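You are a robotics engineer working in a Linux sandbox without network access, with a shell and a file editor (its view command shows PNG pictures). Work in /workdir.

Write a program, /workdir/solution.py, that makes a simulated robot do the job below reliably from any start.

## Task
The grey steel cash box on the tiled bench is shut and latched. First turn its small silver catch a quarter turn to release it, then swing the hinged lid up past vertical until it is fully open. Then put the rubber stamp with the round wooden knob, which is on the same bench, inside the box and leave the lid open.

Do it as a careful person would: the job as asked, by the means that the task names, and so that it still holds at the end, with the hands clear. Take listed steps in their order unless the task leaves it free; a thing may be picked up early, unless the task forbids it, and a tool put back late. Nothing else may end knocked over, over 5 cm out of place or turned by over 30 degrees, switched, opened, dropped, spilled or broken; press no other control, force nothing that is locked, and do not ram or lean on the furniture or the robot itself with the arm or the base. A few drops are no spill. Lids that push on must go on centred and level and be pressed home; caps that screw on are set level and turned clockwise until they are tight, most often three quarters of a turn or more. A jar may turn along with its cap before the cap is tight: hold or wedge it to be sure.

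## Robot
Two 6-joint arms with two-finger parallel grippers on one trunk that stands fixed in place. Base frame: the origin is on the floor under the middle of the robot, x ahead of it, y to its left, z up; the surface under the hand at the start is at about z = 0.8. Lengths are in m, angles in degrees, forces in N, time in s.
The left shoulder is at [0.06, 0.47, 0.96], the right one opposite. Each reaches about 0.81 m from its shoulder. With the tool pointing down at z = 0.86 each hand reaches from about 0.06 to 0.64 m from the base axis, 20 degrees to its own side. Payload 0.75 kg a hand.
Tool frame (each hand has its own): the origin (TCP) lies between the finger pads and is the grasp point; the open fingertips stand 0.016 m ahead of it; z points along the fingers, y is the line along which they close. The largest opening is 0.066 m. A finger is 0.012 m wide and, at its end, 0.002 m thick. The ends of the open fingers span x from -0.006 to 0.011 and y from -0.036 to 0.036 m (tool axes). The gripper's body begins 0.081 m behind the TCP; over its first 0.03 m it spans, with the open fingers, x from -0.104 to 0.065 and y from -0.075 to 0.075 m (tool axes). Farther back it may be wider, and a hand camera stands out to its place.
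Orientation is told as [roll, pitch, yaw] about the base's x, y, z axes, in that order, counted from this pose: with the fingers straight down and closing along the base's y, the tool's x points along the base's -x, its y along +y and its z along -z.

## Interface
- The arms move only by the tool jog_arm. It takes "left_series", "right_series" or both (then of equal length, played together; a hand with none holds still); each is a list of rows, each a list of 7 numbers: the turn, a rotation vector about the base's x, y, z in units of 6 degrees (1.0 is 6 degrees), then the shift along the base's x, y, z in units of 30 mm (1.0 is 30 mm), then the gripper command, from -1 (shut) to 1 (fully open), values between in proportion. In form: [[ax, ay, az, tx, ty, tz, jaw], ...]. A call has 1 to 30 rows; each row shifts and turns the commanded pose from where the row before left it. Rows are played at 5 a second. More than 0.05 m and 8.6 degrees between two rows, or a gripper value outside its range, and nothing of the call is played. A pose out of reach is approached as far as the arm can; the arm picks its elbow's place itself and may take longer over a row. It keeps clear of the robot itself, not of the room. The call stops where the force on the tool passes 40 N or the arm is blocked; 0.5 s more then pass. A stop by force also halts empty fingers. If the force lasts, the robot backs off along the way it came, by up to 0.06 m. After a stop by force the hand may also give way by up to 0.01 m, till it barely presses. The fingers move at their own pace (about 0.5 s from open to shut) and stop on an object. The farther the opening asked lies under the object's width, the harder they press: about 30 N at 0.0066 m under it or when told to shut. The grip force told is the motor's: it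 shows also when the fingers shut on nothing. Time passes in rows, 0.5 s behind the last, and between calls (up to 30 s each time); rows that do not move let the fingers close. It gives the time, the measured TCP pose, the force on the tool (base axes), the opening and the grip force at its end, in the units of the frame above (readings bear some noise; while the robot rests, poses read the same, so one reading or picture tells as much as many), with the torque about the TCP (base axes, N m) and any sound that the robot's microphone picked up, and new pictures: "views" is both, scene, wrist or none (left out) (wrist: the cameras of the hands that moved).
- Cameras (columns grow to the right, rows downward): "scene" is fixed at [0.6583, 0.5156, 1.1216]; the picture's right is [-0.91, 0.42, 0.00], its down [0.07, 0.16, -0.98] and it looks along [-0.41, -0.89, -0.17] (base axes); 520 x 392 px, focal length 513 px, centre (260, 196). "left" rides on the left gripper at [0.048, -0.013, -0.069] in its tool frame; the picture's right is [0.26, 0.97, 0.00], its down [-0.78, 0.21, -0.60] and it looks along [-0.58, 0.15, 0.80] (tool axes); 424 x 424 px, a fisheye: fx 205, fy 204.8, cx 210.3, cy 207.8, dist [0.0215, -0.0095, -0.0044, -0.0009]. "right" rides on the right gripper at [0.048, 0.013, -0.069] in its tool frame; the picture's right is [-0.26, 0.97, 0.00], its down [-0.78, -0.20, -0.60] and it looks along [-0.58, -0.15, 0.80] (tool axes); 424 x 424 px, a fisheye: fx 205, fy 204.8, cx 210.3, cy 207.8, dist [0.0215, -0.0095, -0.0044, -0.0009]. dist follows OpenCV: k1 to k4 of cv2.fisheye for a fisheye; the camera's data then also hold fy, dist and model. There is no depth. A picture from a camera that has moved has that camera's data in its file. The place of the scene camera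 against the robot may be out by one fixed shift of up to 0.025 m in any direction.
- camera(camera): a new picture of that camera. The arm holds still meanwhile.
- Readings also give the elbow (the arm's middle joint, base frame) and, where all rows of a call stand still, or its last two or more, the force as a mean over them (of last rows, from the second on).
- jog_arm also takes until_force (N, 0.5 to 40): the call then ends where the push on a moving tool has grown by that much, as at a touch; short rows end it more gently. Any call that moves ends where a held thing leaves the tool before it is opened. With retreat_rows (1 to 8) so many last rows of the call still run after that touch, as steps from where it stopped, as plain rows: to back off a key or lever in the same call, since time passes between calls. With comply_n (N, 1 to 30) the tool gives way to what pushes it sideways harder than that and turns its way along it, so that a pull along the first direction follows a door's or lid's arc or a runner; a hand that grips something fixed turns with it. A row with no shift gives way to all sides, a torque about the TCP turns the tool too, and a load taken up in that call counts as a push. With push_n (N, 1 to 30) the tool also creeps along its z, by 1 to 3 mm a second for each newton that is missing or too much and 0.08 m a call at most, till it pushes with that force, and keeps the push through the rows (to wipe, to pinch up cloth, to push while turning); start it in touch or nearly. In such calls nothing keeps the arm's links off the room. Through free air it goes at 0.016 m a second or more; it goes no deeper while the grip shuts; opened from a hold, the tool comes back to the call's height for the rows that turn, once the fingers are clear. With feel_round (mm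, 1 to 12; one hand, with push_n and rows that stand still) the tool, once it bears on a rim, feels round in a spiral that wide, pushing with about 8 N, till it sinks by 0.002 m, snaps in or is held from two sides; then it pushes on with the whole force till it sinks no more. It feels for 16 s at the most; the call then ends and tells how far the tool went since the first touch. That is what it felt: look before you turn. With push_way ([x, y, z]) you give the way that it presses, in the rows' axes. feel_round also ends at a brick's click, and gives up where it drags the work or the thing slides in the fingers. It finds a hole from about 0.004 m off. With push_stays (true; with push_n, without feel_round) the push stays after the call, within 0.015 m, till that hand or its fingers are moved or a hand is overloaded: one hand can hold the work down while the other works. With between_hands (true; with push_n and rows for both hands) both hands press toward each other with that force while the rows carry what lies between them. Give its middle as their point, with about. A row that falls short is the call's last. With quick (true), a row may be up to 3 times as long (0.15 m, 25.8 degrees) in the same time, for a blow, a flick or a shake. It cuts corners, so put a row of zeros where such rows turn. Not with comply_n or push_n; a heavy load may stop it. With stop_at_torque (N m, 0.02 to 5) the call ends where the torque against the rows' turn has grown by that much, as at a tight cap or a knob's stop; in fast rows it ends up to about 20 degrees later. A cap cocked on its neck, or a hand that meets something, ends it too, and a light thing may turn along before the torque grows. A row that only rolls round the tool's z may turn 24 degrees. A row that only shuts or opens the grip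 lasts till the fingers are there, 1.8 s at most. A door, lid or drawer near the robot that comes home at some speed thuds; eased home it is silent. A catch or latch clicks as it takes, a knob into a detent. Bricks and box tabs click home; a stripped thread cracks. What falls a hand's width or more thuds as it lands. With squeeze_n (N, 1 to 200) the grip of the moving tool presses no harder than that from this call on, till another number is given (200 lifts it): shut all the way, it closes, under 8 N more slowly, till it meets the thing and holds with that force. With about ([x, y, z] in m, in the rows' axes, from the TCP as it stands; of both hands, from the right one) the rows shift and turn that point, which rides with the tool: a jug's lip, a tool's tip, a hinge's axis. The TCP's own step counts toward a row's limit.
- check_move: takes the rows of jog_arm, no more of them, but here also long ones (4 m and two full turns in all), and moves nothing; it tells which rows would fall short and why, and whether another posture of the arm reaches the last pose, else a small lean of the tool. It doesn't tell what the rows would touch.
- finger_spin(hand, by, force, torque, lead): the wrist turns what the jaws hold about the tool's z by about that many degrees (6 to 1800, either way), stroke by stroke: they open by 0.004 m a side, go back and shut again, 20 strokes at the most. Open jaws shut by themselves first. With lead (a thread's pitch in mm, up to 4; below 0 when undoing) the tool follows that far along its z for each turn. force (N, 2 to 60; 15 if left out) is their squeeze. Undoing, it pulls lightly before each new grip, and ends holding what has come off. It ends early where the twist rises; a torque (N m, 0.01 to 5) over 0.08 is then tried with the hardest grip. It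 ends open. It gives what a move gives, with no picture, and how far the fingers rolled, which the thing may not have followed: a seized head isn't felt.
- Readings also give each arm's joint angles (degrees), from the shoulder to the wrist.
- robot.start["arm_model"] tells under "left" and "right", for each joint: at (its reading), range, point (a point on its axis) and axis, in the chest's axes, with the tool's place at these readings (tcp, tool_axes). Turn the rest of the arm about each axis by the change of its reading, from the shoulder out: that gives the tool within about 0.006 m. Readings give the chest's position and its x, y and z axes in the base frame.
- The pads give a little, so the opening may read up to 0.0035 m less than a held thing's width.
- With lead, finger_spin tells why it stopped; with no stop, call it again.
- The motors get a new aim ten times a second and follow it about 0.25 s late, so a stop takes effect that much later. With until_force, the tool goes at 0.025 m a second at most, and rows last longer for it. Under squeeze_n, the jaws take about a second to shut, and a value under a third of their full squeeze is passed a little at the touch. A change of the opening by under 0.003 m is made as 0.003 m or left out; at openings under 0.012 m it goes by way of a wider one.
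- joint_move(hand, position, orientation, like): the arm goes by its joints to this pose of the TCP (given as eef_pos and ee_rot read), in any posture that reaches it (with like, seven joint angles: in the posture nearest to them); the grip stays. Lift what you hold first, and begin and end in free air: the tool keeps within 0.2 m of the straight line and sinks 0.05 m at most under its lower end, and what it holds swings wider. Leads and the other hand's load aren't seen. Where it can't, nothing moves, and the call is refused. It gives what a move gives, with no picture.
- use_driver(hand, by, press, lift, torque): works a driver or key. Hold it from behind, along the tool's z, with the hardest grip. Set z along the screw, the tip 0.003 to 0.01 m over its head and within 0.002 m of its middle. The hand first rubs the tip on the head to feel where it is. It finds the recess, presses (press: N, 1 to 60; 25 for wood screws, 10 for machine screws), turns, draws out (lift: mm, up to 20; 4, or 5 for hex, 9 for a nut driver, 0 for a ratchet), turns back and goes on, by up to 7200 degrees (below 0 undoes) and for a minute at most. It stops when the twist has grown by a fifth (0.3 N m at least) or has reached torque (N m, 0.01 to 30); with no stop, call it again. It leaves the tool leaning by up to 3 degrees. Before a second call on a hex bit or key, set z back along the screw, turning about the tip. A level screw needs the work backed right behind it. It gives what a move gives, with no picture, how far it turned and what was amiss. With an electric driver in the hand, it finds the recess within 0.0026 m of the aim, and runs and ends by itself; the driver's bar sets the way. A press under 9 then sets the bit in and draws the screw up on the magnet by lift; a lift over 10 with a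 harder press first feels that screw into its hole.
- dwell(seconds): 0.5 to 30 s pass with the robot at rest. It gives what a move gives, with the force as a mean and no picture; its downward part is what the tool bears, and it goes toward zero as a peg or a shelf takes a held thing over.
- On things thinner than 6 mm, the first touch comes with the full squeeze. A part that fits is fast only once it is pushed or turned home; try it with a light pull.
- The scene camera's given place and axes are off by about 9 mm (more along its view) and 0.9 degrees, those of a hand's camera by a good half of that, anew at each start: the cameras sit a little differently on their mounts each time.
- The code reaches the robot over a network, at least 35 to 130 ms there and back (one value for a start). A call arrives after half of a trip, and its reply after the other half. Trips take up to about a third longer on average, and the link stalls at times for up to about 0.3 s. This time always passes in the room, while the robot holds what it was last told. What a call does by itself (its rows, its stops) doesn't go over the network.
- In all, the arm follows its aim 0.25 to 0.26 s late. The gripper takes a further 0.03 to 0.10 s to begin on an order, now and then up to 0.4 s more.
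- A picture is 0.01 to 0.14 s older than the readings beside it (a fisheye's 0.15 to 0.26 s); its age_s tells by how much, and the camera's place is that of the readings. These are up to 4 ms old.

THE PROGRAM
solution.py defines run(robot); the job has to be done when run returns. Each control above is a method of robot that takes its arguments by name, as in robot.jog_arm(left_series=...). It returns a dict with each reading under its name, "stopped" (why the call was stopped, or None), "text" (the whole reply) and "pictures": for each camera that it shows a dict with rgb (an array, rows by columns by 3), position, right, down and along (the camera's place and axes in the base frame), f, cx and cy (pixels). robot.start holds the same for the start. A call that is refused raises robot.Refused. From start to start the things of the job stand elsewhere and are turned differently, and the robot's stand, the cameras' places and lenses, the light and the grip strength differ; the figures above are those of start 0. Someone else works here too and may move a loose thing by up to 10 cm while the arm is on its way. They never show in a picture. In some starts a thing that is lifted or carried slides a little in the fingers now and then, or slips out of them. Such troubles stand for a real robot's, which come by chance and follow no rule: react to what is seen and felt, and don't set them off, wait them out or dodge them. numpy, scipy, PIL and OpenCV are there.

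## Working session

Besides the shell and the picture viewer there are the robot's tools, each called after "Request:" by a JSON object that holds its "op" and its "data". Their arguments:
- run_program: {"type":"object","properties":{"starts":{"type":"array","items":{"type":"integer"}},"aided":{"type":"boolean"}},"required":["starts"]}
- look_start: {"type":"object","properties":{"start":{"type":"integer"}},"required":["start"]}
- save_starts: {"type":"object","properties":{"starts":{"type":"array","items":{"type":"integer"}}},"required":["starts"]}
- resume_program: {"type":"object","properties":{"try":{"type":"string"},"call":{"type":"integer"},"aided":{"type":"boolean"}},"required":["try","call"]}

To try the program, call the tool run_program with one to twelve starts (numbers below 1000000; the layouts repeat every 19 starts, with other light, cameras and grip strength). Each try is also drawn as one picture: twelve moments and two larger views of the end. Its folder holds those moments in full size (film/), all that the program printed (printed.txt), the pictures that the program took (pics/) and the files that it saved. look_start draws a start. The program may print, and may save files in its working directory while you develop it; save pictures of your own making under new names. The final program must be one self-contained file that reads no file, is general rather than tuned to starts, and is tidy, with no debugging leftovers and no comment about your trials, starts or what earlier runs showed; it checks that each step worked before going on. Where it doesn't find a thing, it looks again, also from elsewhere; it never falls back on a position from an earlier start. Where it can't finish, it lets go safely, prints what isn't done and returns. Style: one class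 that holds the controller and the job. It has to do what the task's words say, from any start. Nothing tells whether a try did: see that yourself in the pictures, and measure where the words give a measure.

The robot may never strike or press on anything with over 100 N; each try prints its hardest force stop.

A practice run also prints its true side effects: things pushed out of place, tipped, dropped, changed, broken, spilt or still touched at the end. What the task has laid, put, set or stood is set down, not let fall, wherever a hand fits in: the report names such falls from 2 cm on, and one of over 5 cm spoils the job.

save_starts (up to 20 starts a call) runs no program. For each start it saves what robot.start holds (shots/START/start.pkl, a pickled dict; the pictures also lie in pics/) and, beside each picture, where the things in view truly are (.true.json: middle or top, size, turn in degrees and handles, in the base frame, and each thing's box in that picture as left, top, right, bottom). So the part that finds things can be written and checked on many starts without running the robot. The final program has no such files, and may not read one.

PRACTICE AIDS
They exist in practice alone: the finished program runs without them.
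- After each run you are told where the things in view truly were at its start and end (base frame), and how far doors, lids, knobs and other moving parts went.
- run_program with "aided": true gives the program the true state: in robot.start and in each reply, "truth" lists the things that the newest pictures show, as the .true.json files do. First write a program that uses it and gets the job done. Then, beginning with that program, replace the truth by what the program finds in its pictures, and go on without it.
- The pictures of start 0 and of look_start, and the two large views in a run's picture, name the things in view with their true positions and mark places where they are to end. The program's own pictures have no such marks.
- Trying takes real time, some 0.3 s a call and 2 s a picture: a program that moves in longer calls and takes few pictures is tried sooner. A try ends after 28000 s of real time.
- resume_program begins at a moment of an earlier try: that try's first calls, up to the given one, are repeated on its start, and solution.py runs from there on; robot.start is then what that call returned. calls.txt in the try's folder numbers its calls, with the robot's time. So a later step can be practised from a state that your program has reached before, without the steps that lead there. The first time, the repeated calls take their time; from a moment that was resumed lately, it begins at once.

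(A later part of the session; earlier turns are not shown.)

View /workdir/runs/003_start0/film.png

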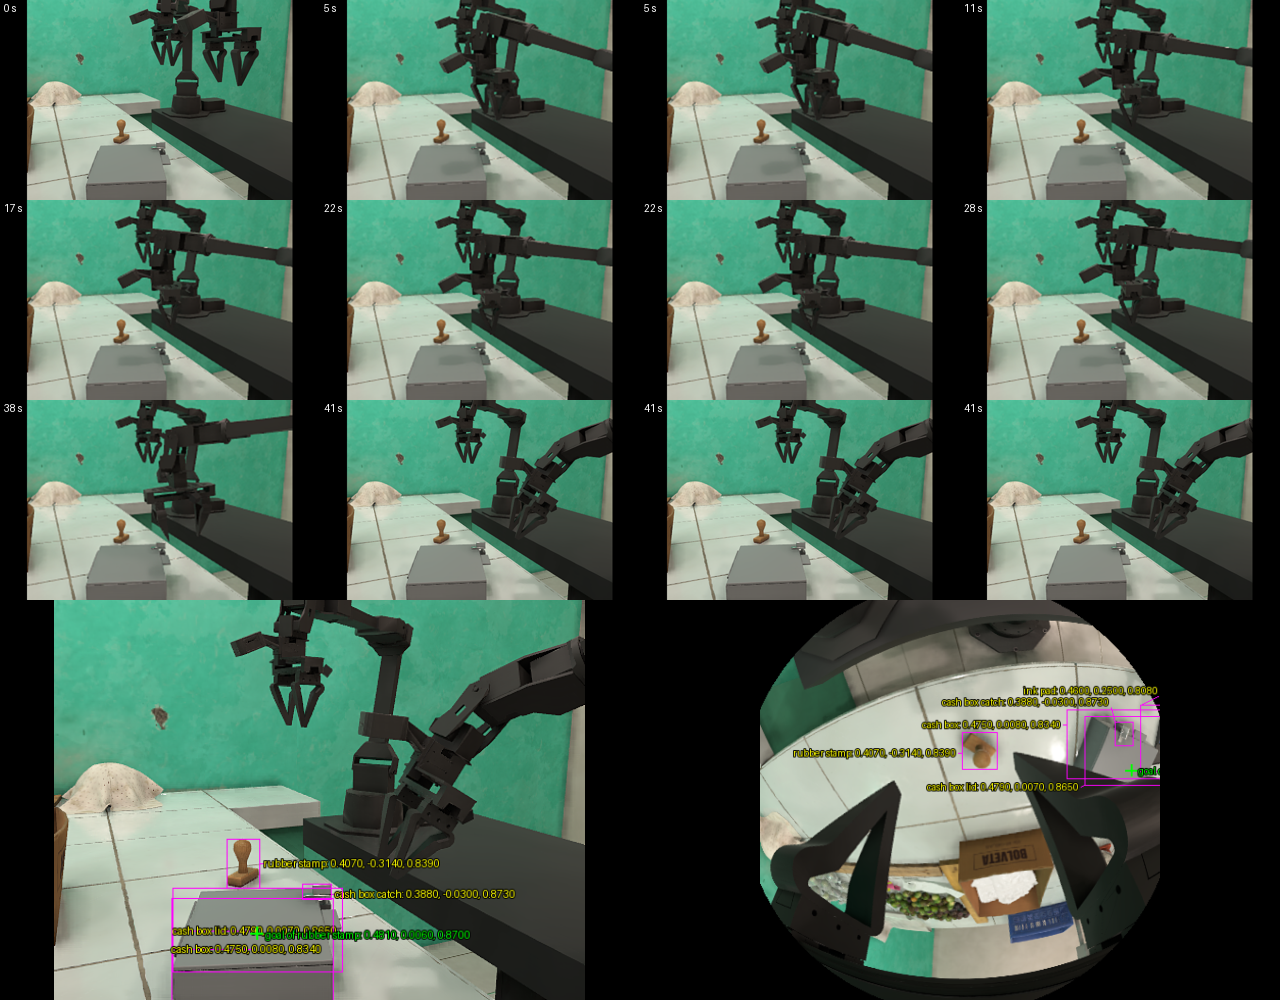

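```bash
cd /workdir; cat > dev/mont.py <<'EOF'
import sys
from PIL import Image
def mont(files,out,cols=3,scale=1.0):
    ims=[f if isinstance(f,Image.Image) else (Image.open(f) if isinstance(f,str) else Image.fromarray(f)) for f in files]
    ims=[i.resize((int(i.size[0]*scale),int(i.size[1]*scale)),Image.BICUBIC) for i in ims]
    w=max(i.size[0] for i in ims);h=max(i.size[1] for i in ims)
    M=Image.new('RGB',(w*cols,h*((len(ims)+cols-1)//cols)))
    for k,i in enumerate(ims): M.paste(i,((k%cols)*w,(k//cols)*h))
    M.save(out)
if __name__=='__main__':
    mont(sys.argv[4:],sys.argv[1],int(sys.argv[2]),float(sys.argv[3]))
EOF
P=runs/003_start0/pics; python3 dev/mont.py pics/a.png 3 1.4 $P/002_left.png $P/007_left.png $P/009_left.png $P/038_left.png $P/039_left.png $P/041_left.png
```

```text
(no output)
```

View /workdir/pics/a.png

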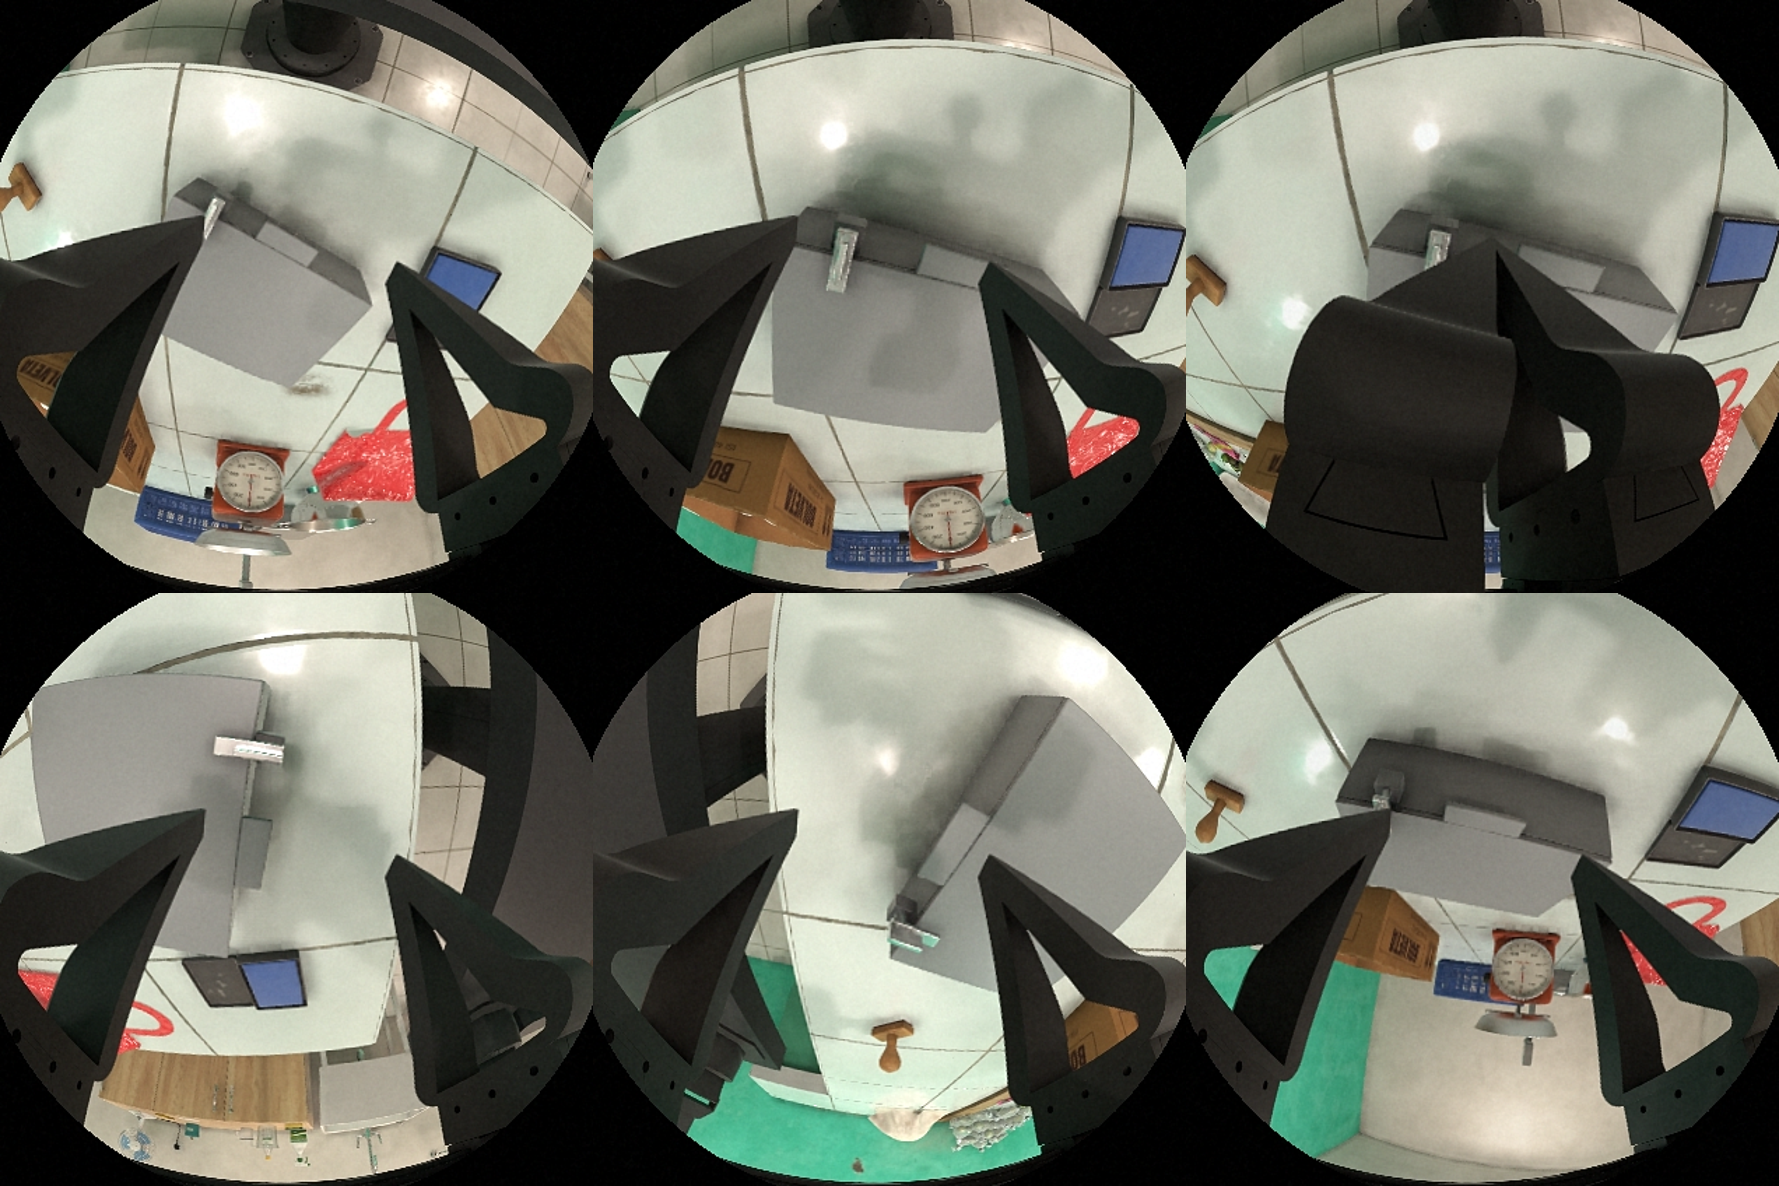

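```bash
cd /workdir; cat > dev/truth.py <<'EOF'
import json,glob,pickle,numpy as np
def truth(s):
    T={}
    for f in glob.glob(f'/workdir/shots/{s}/pics/*.true.json'):
        for t in json.load(open(f))['things']: T[t['name']]=t
    return T
def start(s): return pickle.load(open(f'/workdir/shots/{s}/start.pkl','rb'))
EOF
python3 -c "
import sys; sys.path.insert(0,'dev')
from truth import *
A=[]
for s in range(19):
    T=truth(s); y=np.radians(T['cash box']['yaw']); R=np.array([[np.cos(y),-np.sin(y),0],[np.sin(y),np.cos(y),0],[0,0,1]])
    c=np.array(T['cash box lid']['centre'])
    A.append([R.T@(np.array(x)-c) for x in (T['cash box']['centre'],T['cash box lid']['pivot'],T['cash box catch']['pivot'],T['cash box catch']['centre'])])
A=np.array(A)*1000
print(A.mean(0).round(2)); print(A.std(0).round(2))
for s in range(19):
    d=start(s)
    print(s,[ (c,d['pictures'][c]['f'],d['pictures'][c]['cx'],d['pictures'][c]['cy'],d['pictures'][c]['dist'].tolist()) for c in ('left',)], d['pictures']['right']['f'],d['pictures']['left']['rgb'].shape)
from scipy.spatial.transform import Rotation as Rot
for s in range(19):
    d=start(s)
    for h in ['left','right']:
        R=Rot.from_euler('xyz',d[h+'_ee_rot'],degrees=True).as_matrix()@np.diag([-1,1,-1.]);p=d['pictures'][h]
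        print(s,h,(R.T@(p['position']-d[h+'_eef_pos'])).round(4),(R.T@p['along']).round(3),(R.T@p['right']).round(3),d['arm_model'][h]['point'][1],end=' | ')
    print()
"
P=runs/003_start0/pics; python3 -c "
import sys; sys.path.insert(0,'dev')
from mont import *
P='$P'
mont([Image.open(P+'/038_left.png').crop((120,50,240,230)),Image.open(P+'/039_left.png').crop((190,120,310,300)),Image.open(P+'/007_left.png').crop((130,130,250,310))],'pics/a.png',3,5)"
```

```text
[[ 3.450e+00  3.000e-02 -3.100e+01]
 [-7.874e+01  7.000e-02 -2.000e+00]
 [ 8.116e+01  6.404e+01  4.000e+00]
 [ 7.352e+01  6.410e+01  8.000e+00]]
[[0.52 0.38 0.  ]
 [0.49 0.65 0.  ]
 [0.53 0.53 0.  ]
 [0.6  0.51 0.  ]]
0 [('left', 205.0, 210.3, 207.8, [0.0215, -0.0095, -0.0044, -0.0009])] 205.0 (424, 424, 3)
1 [('left', 205.0, 210.3, 207.8, [0.0215, -0.0095, -0.0044, -0.0009])] 205.0 (424, 424, 3)
2 [('left', 205.0, 210.3, 207.8, [0.0215, -0.0095, -0.0044, -0.0009])] 205.0 (424, 424, 3)
3 [('left', 205.0, 210.3, 207.8, [0.0215, -0.0095, -0.0044, -0.0009])] 205.0 (424, 424, 3)
4 [('left', 205.0, 210.3, 207.8, [0.0215, -0.0095, -0.0044, -0.0009])] 205.0 (424, 424, 3)
5 [('left', 205.0, 210.3, 207.8, [0.0215, -0.0095, -0.0044, -0.0009])] 205.0 (424, 424, 3)
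6 [('left', 205.0, 210.3, 207.8, [0.0215, -0.0095, -0.0044, -0.0009])] 205.0 (424, 424, 3)
7 [('left', 205.0, 210.3, 207.8, [0.0215, -0.0095, -0.0044, -0.0009])] 205.0 (424, 424, 3)
8 [('left', 205.0, 210.3, 207.8, [0.0215, -0.0095, -0.0044, -0.0009])] 205.0 (424, 424, 3)
9 [('left', 205.0, 210.3, 207.8, [0.0215, -0.0095, -0.0044, -0.0009])] 205.0 (424, 424, 3)
10 [('left', 205.0, 210.3, 207.8, [0.0215, -0.0095, -0.0044, -0.0009])] 205.0 (424, 424, 3)
11 [('left', 205.0, 210.3, 207.8, [0.0215, -0.0095, -0.0044, -0.0009])] 205.0 (424, 424, 3)
12 [('left', 205.0, 210.3, 207.8, [0.0215, -0.0095, -0.0044, -0.0009])] 205.0 (424, 424, 3)
13 [('left', 205.0, 210.3, 207.8, [0.0215, -0.0095, -0.0044, -0.0009])] 205.0 (424, 424, 3)
14 [('left', 205.0, 210.3, 207.8, [0.0215, -0.0095, -0.0044, -0.0009])] 205.0 (424, 424, 3)
15 [('left', 205.0, 210.3, 207.8, [0.0215, -0.0095, -0.0044, -0.0009])] 205.0 (424, 424, 3)
16 [('left', 205.0, 210.3, 207.8, [0.0215, -0.0095, -0.0044, -0.0009])] 205.0 (424, 424, 3)
17 [('left', 205.0, 210.3, 207.8, [0.0215, -0.0095, -0.0044, -0.0009])] 205.0 (424, 424, 3)
18 [('left', 205.0, 210.3, 207.8, [0.0215, -0.0095, -0.0044, -0.0009])] 205.0 (424, 424, 3)
0 left [ 0.0472 -0.0111 -0.0692] [-0.577  0.154  0.802] [ 0.256  0.967 -0.002] [0.06, 0.47, 0.0] | 0 right [ 0.0482  0.0138 -0.071 ] [-0.577 -0.152  0.803] [-0.256  0.967 -0.001] [0.06, -0.47, 0.0] | 
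1 left [ 0.048  -0.0109 -0.0695] [-0.575  0.153  0.804] [ 0.257  0.966 -0.001] [0.06, 0.47, 0.0] | 1 right [ 0.0485  0.0137 -0.0709] [-0.576 -0.152  0.803] [-0.255  0.967 -0.   ] [0.06, -0.47, 0.0] | 
2 left [ 0.0487 -0.0118 -0.0693] [-0.577  0.154  0.802] [ 0.255  0.967 -0.002] [0.06, 0.47, 0.0] | 2 right [ 0.0489  0.0132 -0.0706] [-0.577 -0.152  0.802] [-0.256  0.967 -0.001] [0.06, -0.47, 0.0] | 
3 left [ 0.0482 -0.0117 -0.0692] [-0.577  0.153  0.802] [0.256 0.967 0.   ] [0.06, 0.47, 0.0] | 3 right [ 0.0484  0.0132 -0.0707] [-0.577 -0.154  0.802] [-0.256  0.967  0.001] [0.06, -0.47, 0.0] | 
4 left [ 0.0479 -0.0139 -0.0693] [-0.577  0.153  0.802] [0.256 0.967 0.   ] [0.06, 0.47, 0.0] | 4 right [ 0.0475  0.0118 -0.0707] [-0.577 -0.152  0.803] [-0.256  0.967 -0.001] [0.06, -0.47, 0.0] | 
5 left [ 0.0492 -0.0119 -0.0692] [-0.577  0.152  0.802] [0.255 0.967 0.   ] [0.06, 0.47, 0.0] | 5 right [ 0.0491  0.0129 -0.0708] [-0.578 -0.153  0.802] [-0.256  0.967 -0.   ] [0.06, -0.47, 0.0] | 
6 left [ 0.0461 -0.0119 -0.0692] [-0.577  0.151  0.803] [0.255 0.967 0.001] [0.06, 0.47, 0.0] | 6 right [ 0.0472  0.0134 -0.0707] [-0.578 -0.153  0.802] [-0.256  0.967  0.   ] [0.06, -0.47, 0.0] | 
7 left [ 0.0494 -0.0113 -0.0685] [-0.578  0.153  0.802] [0.256 0.967 0.   ] [0.06, 0.47, 0.0] | 7 right [ 0.0488  0.0139 -0.0711] [-0.578 -0.153  0.802] [-0.256  0.967  0.   ] [0.06, -0.47, 0.0] | 
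8 left [ 0.0489 -0.0127 -0.0695] [-0.576  0.153  0.803] [ 0.256  0.966 -0.001] [0.06, 0.47, 0.0] | 8 right [ 0.0486  0.0126 -0.0707] [-0.576 -0.152  0.803] [-0.256  0.967 -0.   ] [0.06, -0.47, 0.0] | 
9 left [ 0.0483 -0.0142 -0.0694] [-0.576  0.153  0.803] [ 0.257  0.967 -0.   ] [0.06, 0.47, 0.0] | 9 right [ 0.0476  0.0114 -0.0709] [-0.576 -0.153  0.803] [-0.256  0.967  0.   ] [0.06, -0.47, 0.0] | 
10 left [ 0.0464 -0.0126 -0.0691] [-0.576  0.154  0.803] [ 0.257  0.966 -0.001] [0.06, 0.47, 0.0] | 10 right [ 0.0468  0.0137 -0.0711] [-0.576 -0.153  0.803] [-0.256  0.967  0.001] [0.06, -0.47, 0.0] | 
11 left [ 0.0489 -0.0114 -0.0693] [-0.577  0.154  0.802] [ 0.257  0.967 -0.001] [0.06, 0.47, 0.0] | 11 right [ 0.0486  0.0132 -0.0706] [-0.578 -0.152  0.802] [-0.256  0.967 -0.001] [0.06, -0.47, 0.0] | 
12 left [ 0.0496 -0.0124 -0.0692] [-0.577  0.153  0.802] [0.256 0.967 0.   ] [0.06, 0.47, 0.0] | 12 right [ 0.0491  0.0123 -0.0709] [-0.577 -0.153  0.802] [-0.255  0.967  0.001] [0.06, -0.47, 0.0] | 
13 left [ 0.0474 -0.0114 -0.0693] [-0.577  0.153  0.803] [0.258 0.966 0.001] [0.06, 0.47, 0.0] | 13 right [ 0.0483  0.0133 -0.0703] [-0.578 -0.153  0.802] [-0.255  0.967  0.   ] [0.06, -0.47, 0.0] | 
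14 left [ 0.0468 -0.0119 -0.0694] [-0.576  0.154  0.803] [ 0.257  0.966 -0.001] [0.06, 0.47, 0.0] | 14 right [ 0.0474  0.0139 -0.071 ] [-0.577 -0.153  0.802] [-0.257  0.967 -0.001] [0.06, -0.47, 0.0] | 
15 left [ 0.0465 -0.0126 -0.0696] [-0.578  0.151  0.802] [0.256 0.967 0.003] [0.06, 0.47, 0.0] | 15 right [ 0.0469  0.0131 -0.0708] [-0.577 -0.155  0.802] [-0.257  0.966  0.001] [0.06, -0.47, 0.0] | 
16 left [ 0.0475 -0.014  -0.0693] [-0.578  0.152  0.802] [0.255 0.967 0.   ] [0.06, 0.47, 0.0] | 16 right [ 0.0472  0.0118 -0.0705] [-0.578 -0.153  0.802] [-0.256  0.967  0.   ] [0.06, -0.47, 0.0] | 
17 left [ 0.0484 -0.0141 -0.069 ] [-0.577  0.154  0.802] [ 0.255  0.967 -0.002] [0.06, 0.47, 0.0] | 17 right [ 0.0477  0.011  -0.0709] [-0.578 -0.151  0.802] [-0.257  0.966 -0.003] [0.06, -0.47, 0.0] | 
18 left [ 0.0483 -0.0115 -0.0695] [-0.578  0.151  0.802] [0.254 0.967 0.001] [0.06, 0.47, 0.0] | 18 right [ 0.0487  0.013  -0.0703] [-0.578 -0.155  0.801] [-0.258  0.966  0.001] [0.06, -0.47, 0.0] | 
```

View /workdir/pics/a.png

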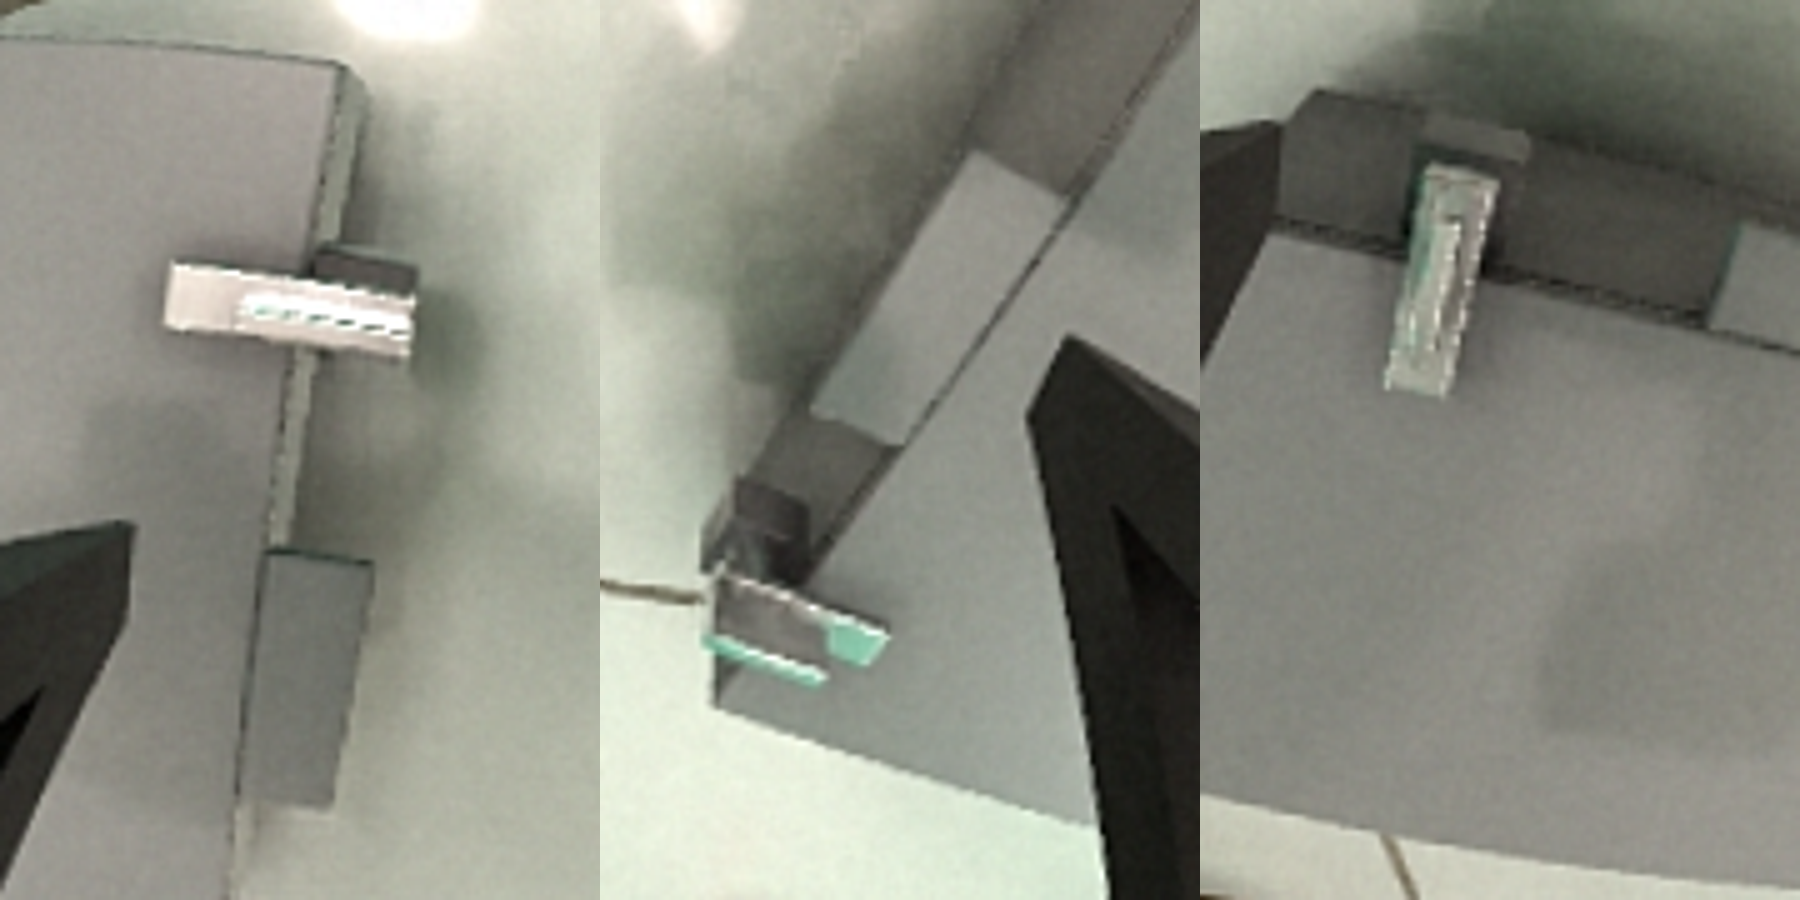

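```bash
cd /workdir; cat > dev/base.py <<'EOF'
import numpy as np, pickle, os, time
from scipy.spatial.transform import Rotation as Rot
R0=np.diag([-1.,1.,-1.])
rad=np.radians
def rv(v): return Rot.from_rotvec(v).as_matrix()
def Rz(d): return rv([0,0,rad(d)])
def Ry(d): return rv([0,rad(d),0])
def Rx(d): return rv([rad(d),0,0])
def ori(head,tilt,spin):
    """tool leaning by tilt, pointing toward head; spin = yaw relative to head"""
    return Rz(head)@Ry(-tilt)@Rz(spin)@R0
def pose(r,h):
    return np.array(r[h+'_eef_pos']), Rot.from_euler('xyz',r[h+'_ee_rot'],degrees=True).as_matrix()@R0
def rows_between(p0,Ra,p1,Rb,jaw,step=0.03,turn=6.0,nmin=1):
    w=np.degrees(Rot.from_matrix(Rb@Ra.T).as_rotvec()); d=p1-p0
    n=int(max(nmin,np.ceil(np.linalg.norm(d)/step),np.ceil(np.linalg.norm(w)/turn)))
    return [list(w/n/6)+list(d/n/0.03)+[jaw] for _ in range(n)]
def things(r): 
    return {x['name']:x for x in r['truth']}
SH={'left':np.array([0.06,0.47,0.96]),'right':np.array([0.06,-0.47,0.96])}
def ik(h,p,R):
    w=p-0.1997*R[:,2]-SH[h]; head=np.arctan2(w[1],w[0]); r=np.hypot(w[0],w[1]); d=np.linalg.norm(w)
    L1,L2=0.3059,0.3
    g=np.arccos(np.clip((d*d-L1*L1-L2*L2)/(2*L1*L2),-1,1))
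    a=np.arctan2(r,w[2])-np.arctan2(L2*np.sin(g),L1+L2*np.cos(g))
    F=rv([0,0,head])@rv([0,a+g,0]); M=F.T@R
    q6=np.arccos(np.clip(M[2,2],-1,1)); q5=np.arctan2(M[1,2],M[0,2]); q7=np.arctan2(M[2,1],-M[2,0])
    return d,np.degrees([head,a,g,q5,q6,q7])+[0,-11.3,11.3,0,0,0]
def radial(h,p):
    d=p-SH[h]; return np.degrees(np.arctan2(d[1],d[0]))
class Dev:
    def __init__(s,robot):
        s.robot=robot; s.r=robot.start; s.log=[s.r]
        s.cmd={h:pose(s.r,h) for h in SH}; s.jaw={h:1 for h in SH}
    def path(s,h,poses,jaw=None,views='none',step=0.03,turn=6.0,tag='',hold=0,quiet=False,**k):
        if jaw is not None: s.jaw[h]=jaw
        rows=[]; p,R=s.cmd[h]
        for p1,R1 in poses:
            rows+=rows_between(p,R,np.array(p1),R1,s.jaw[h],step,turn); p,R=np.array(p1),R1
        rows+=[[0]*6+[s.jaw[h]]]*hold
        while rows:
            part,rows=rows[:30],rows[30:]
            s.r=r=s.robot.jog_arm(**{h+'_series':part},views='none' if rows else views,**k)
            if r['stopped']: break
        pm,Rm=pose(r,h)
        s.cmd[h]=(p,R) if not r['stopped'] else (pm,Rm)
        r['tag']=tag; r['hand']=h; s.log.append(r)
        T=things(r) if 'truth' in r else {}
        if not quiet: print(tag,h,'err',((pm-p)*1000).round(1),np.degrees(Rot.from_matrix(Rm@R.T).as_rotvec()).round(1),'t',r['time_s'],r['stopped'] or '','F',r[h+'_contact_force'],'T',r[h+'_ft_torque'],'gap',r[h+'_finger_gap'],r[h+'_grip_force'],'q4',r[h+'_joint angles'][3],[l for l in r['text'].split('\n') if not l.startswith(('left_','right_','time_s','chest','left joints','right joints'))] or '')
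        return r
    def go(s,h,p,R,**k): return s.path(h,[(p,R)],**k)
    def save(s): pickle.dump(s.log,open('log.pkl','wb'))
def boxframe(T):
    a=np.array(T['cash box lid']['pivot']); k=np.array(T['cash box catch']['pivot'])
    yaw=np.degrees(np.arctan2(*(k-a)[[1,0]]))-np.degrees(np.arctan2(0.064,0.1599))
    B=Rz(yaw); o=(a-B@[-0.0767,0,0]+k-B@[0.0832,0.064,0])/2; o[2]=0.8
    return o,B,yaw
EOF
cat > dev/e2.py <<'EOF'
def tilt_for(h,p,dmax=0.57):
    for t in range(0,80,2):
        if ik(h,p,ori(radial(h,p),t,0))[0]<=dmax: return t
    return 80
def run(robot):
    D=Dev(robot); T=things(robot.start); o,B,yaw=boxframe(T)
    for h in SH: print(ik(h,*pose(D.r,h))[1].round(1), D.r[h+'_joint angles'])
    k=o+B@[0.083,0.064,0.08]
    h='left' if k[1]>0 else 'right'; g='right' if h=='left' else 'left'; sg=1 if h=='left' else -1
    D.go(g,[0.28,-sg*0.36,1.1],ori(-sg*25,0,0),tag='park',views='wrist')
    p=np.array([0.33,sg*0.14,1.06]); D.go(h,p,ori(radial(h,p),30,0),tag='survey',views='wrist')
    for dist in (0.17,):
        hd=radial(h,o); R=ori(hd,35,0); c=o+[0,0,0.066]
        D.go(h,c-dist*R[:,2]-0.02*R[:,0],R,tag='box',views='wrist')
    hd=radial(h,k); t=tilt_for(h,k+[0,0,0.05])
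    sp=(yaw-hd+45+90)%180-90-45
    for s_,dz in ((sp,0.09),(sp,0.045),(sp+45,0.045),(sp+90,0.045)):
        R=ori(hd,t,s_)
        D.go(h,k-dz*R[:,2],R,tag='catch',views='wrist',hold=1)
    for d in ([0.003,0,0],[0.003,0,0],[-0.003,0,0],[-0.003,0,0],[0,0,0.003],[0,0,0.003],[0,0,-0.003],[0,0,-0.003]):
        D.go(h,D.cmd[h][0]+d,R,tag='step'+str(d))
    D.go(h,D.cmd[h][0]+[0,0,0.05],R,tag='up',jaw=-0.2,views='wrist',hold=2)
    D.go(h,[0.28,sg*0.33,1.1],ori(sg*-25,0,0),tag='park',jaw=1)
    h='right'; s=np.array(T['rubber stamp']['centre']) if 'rubber stamp' in T else None
    if s is not None:
        s[2]=0.863
        for t,dz in ((20,0.16),(40,0.06)):
            R=ori(radial(h,s),t,0); D.go(h,s-dz*R[:,2],R,tag='stamp',views='wrist')
    D.save()
EOF
cat dev/base.py dev/e2.py > solution.py
```

```text
(no output)
```

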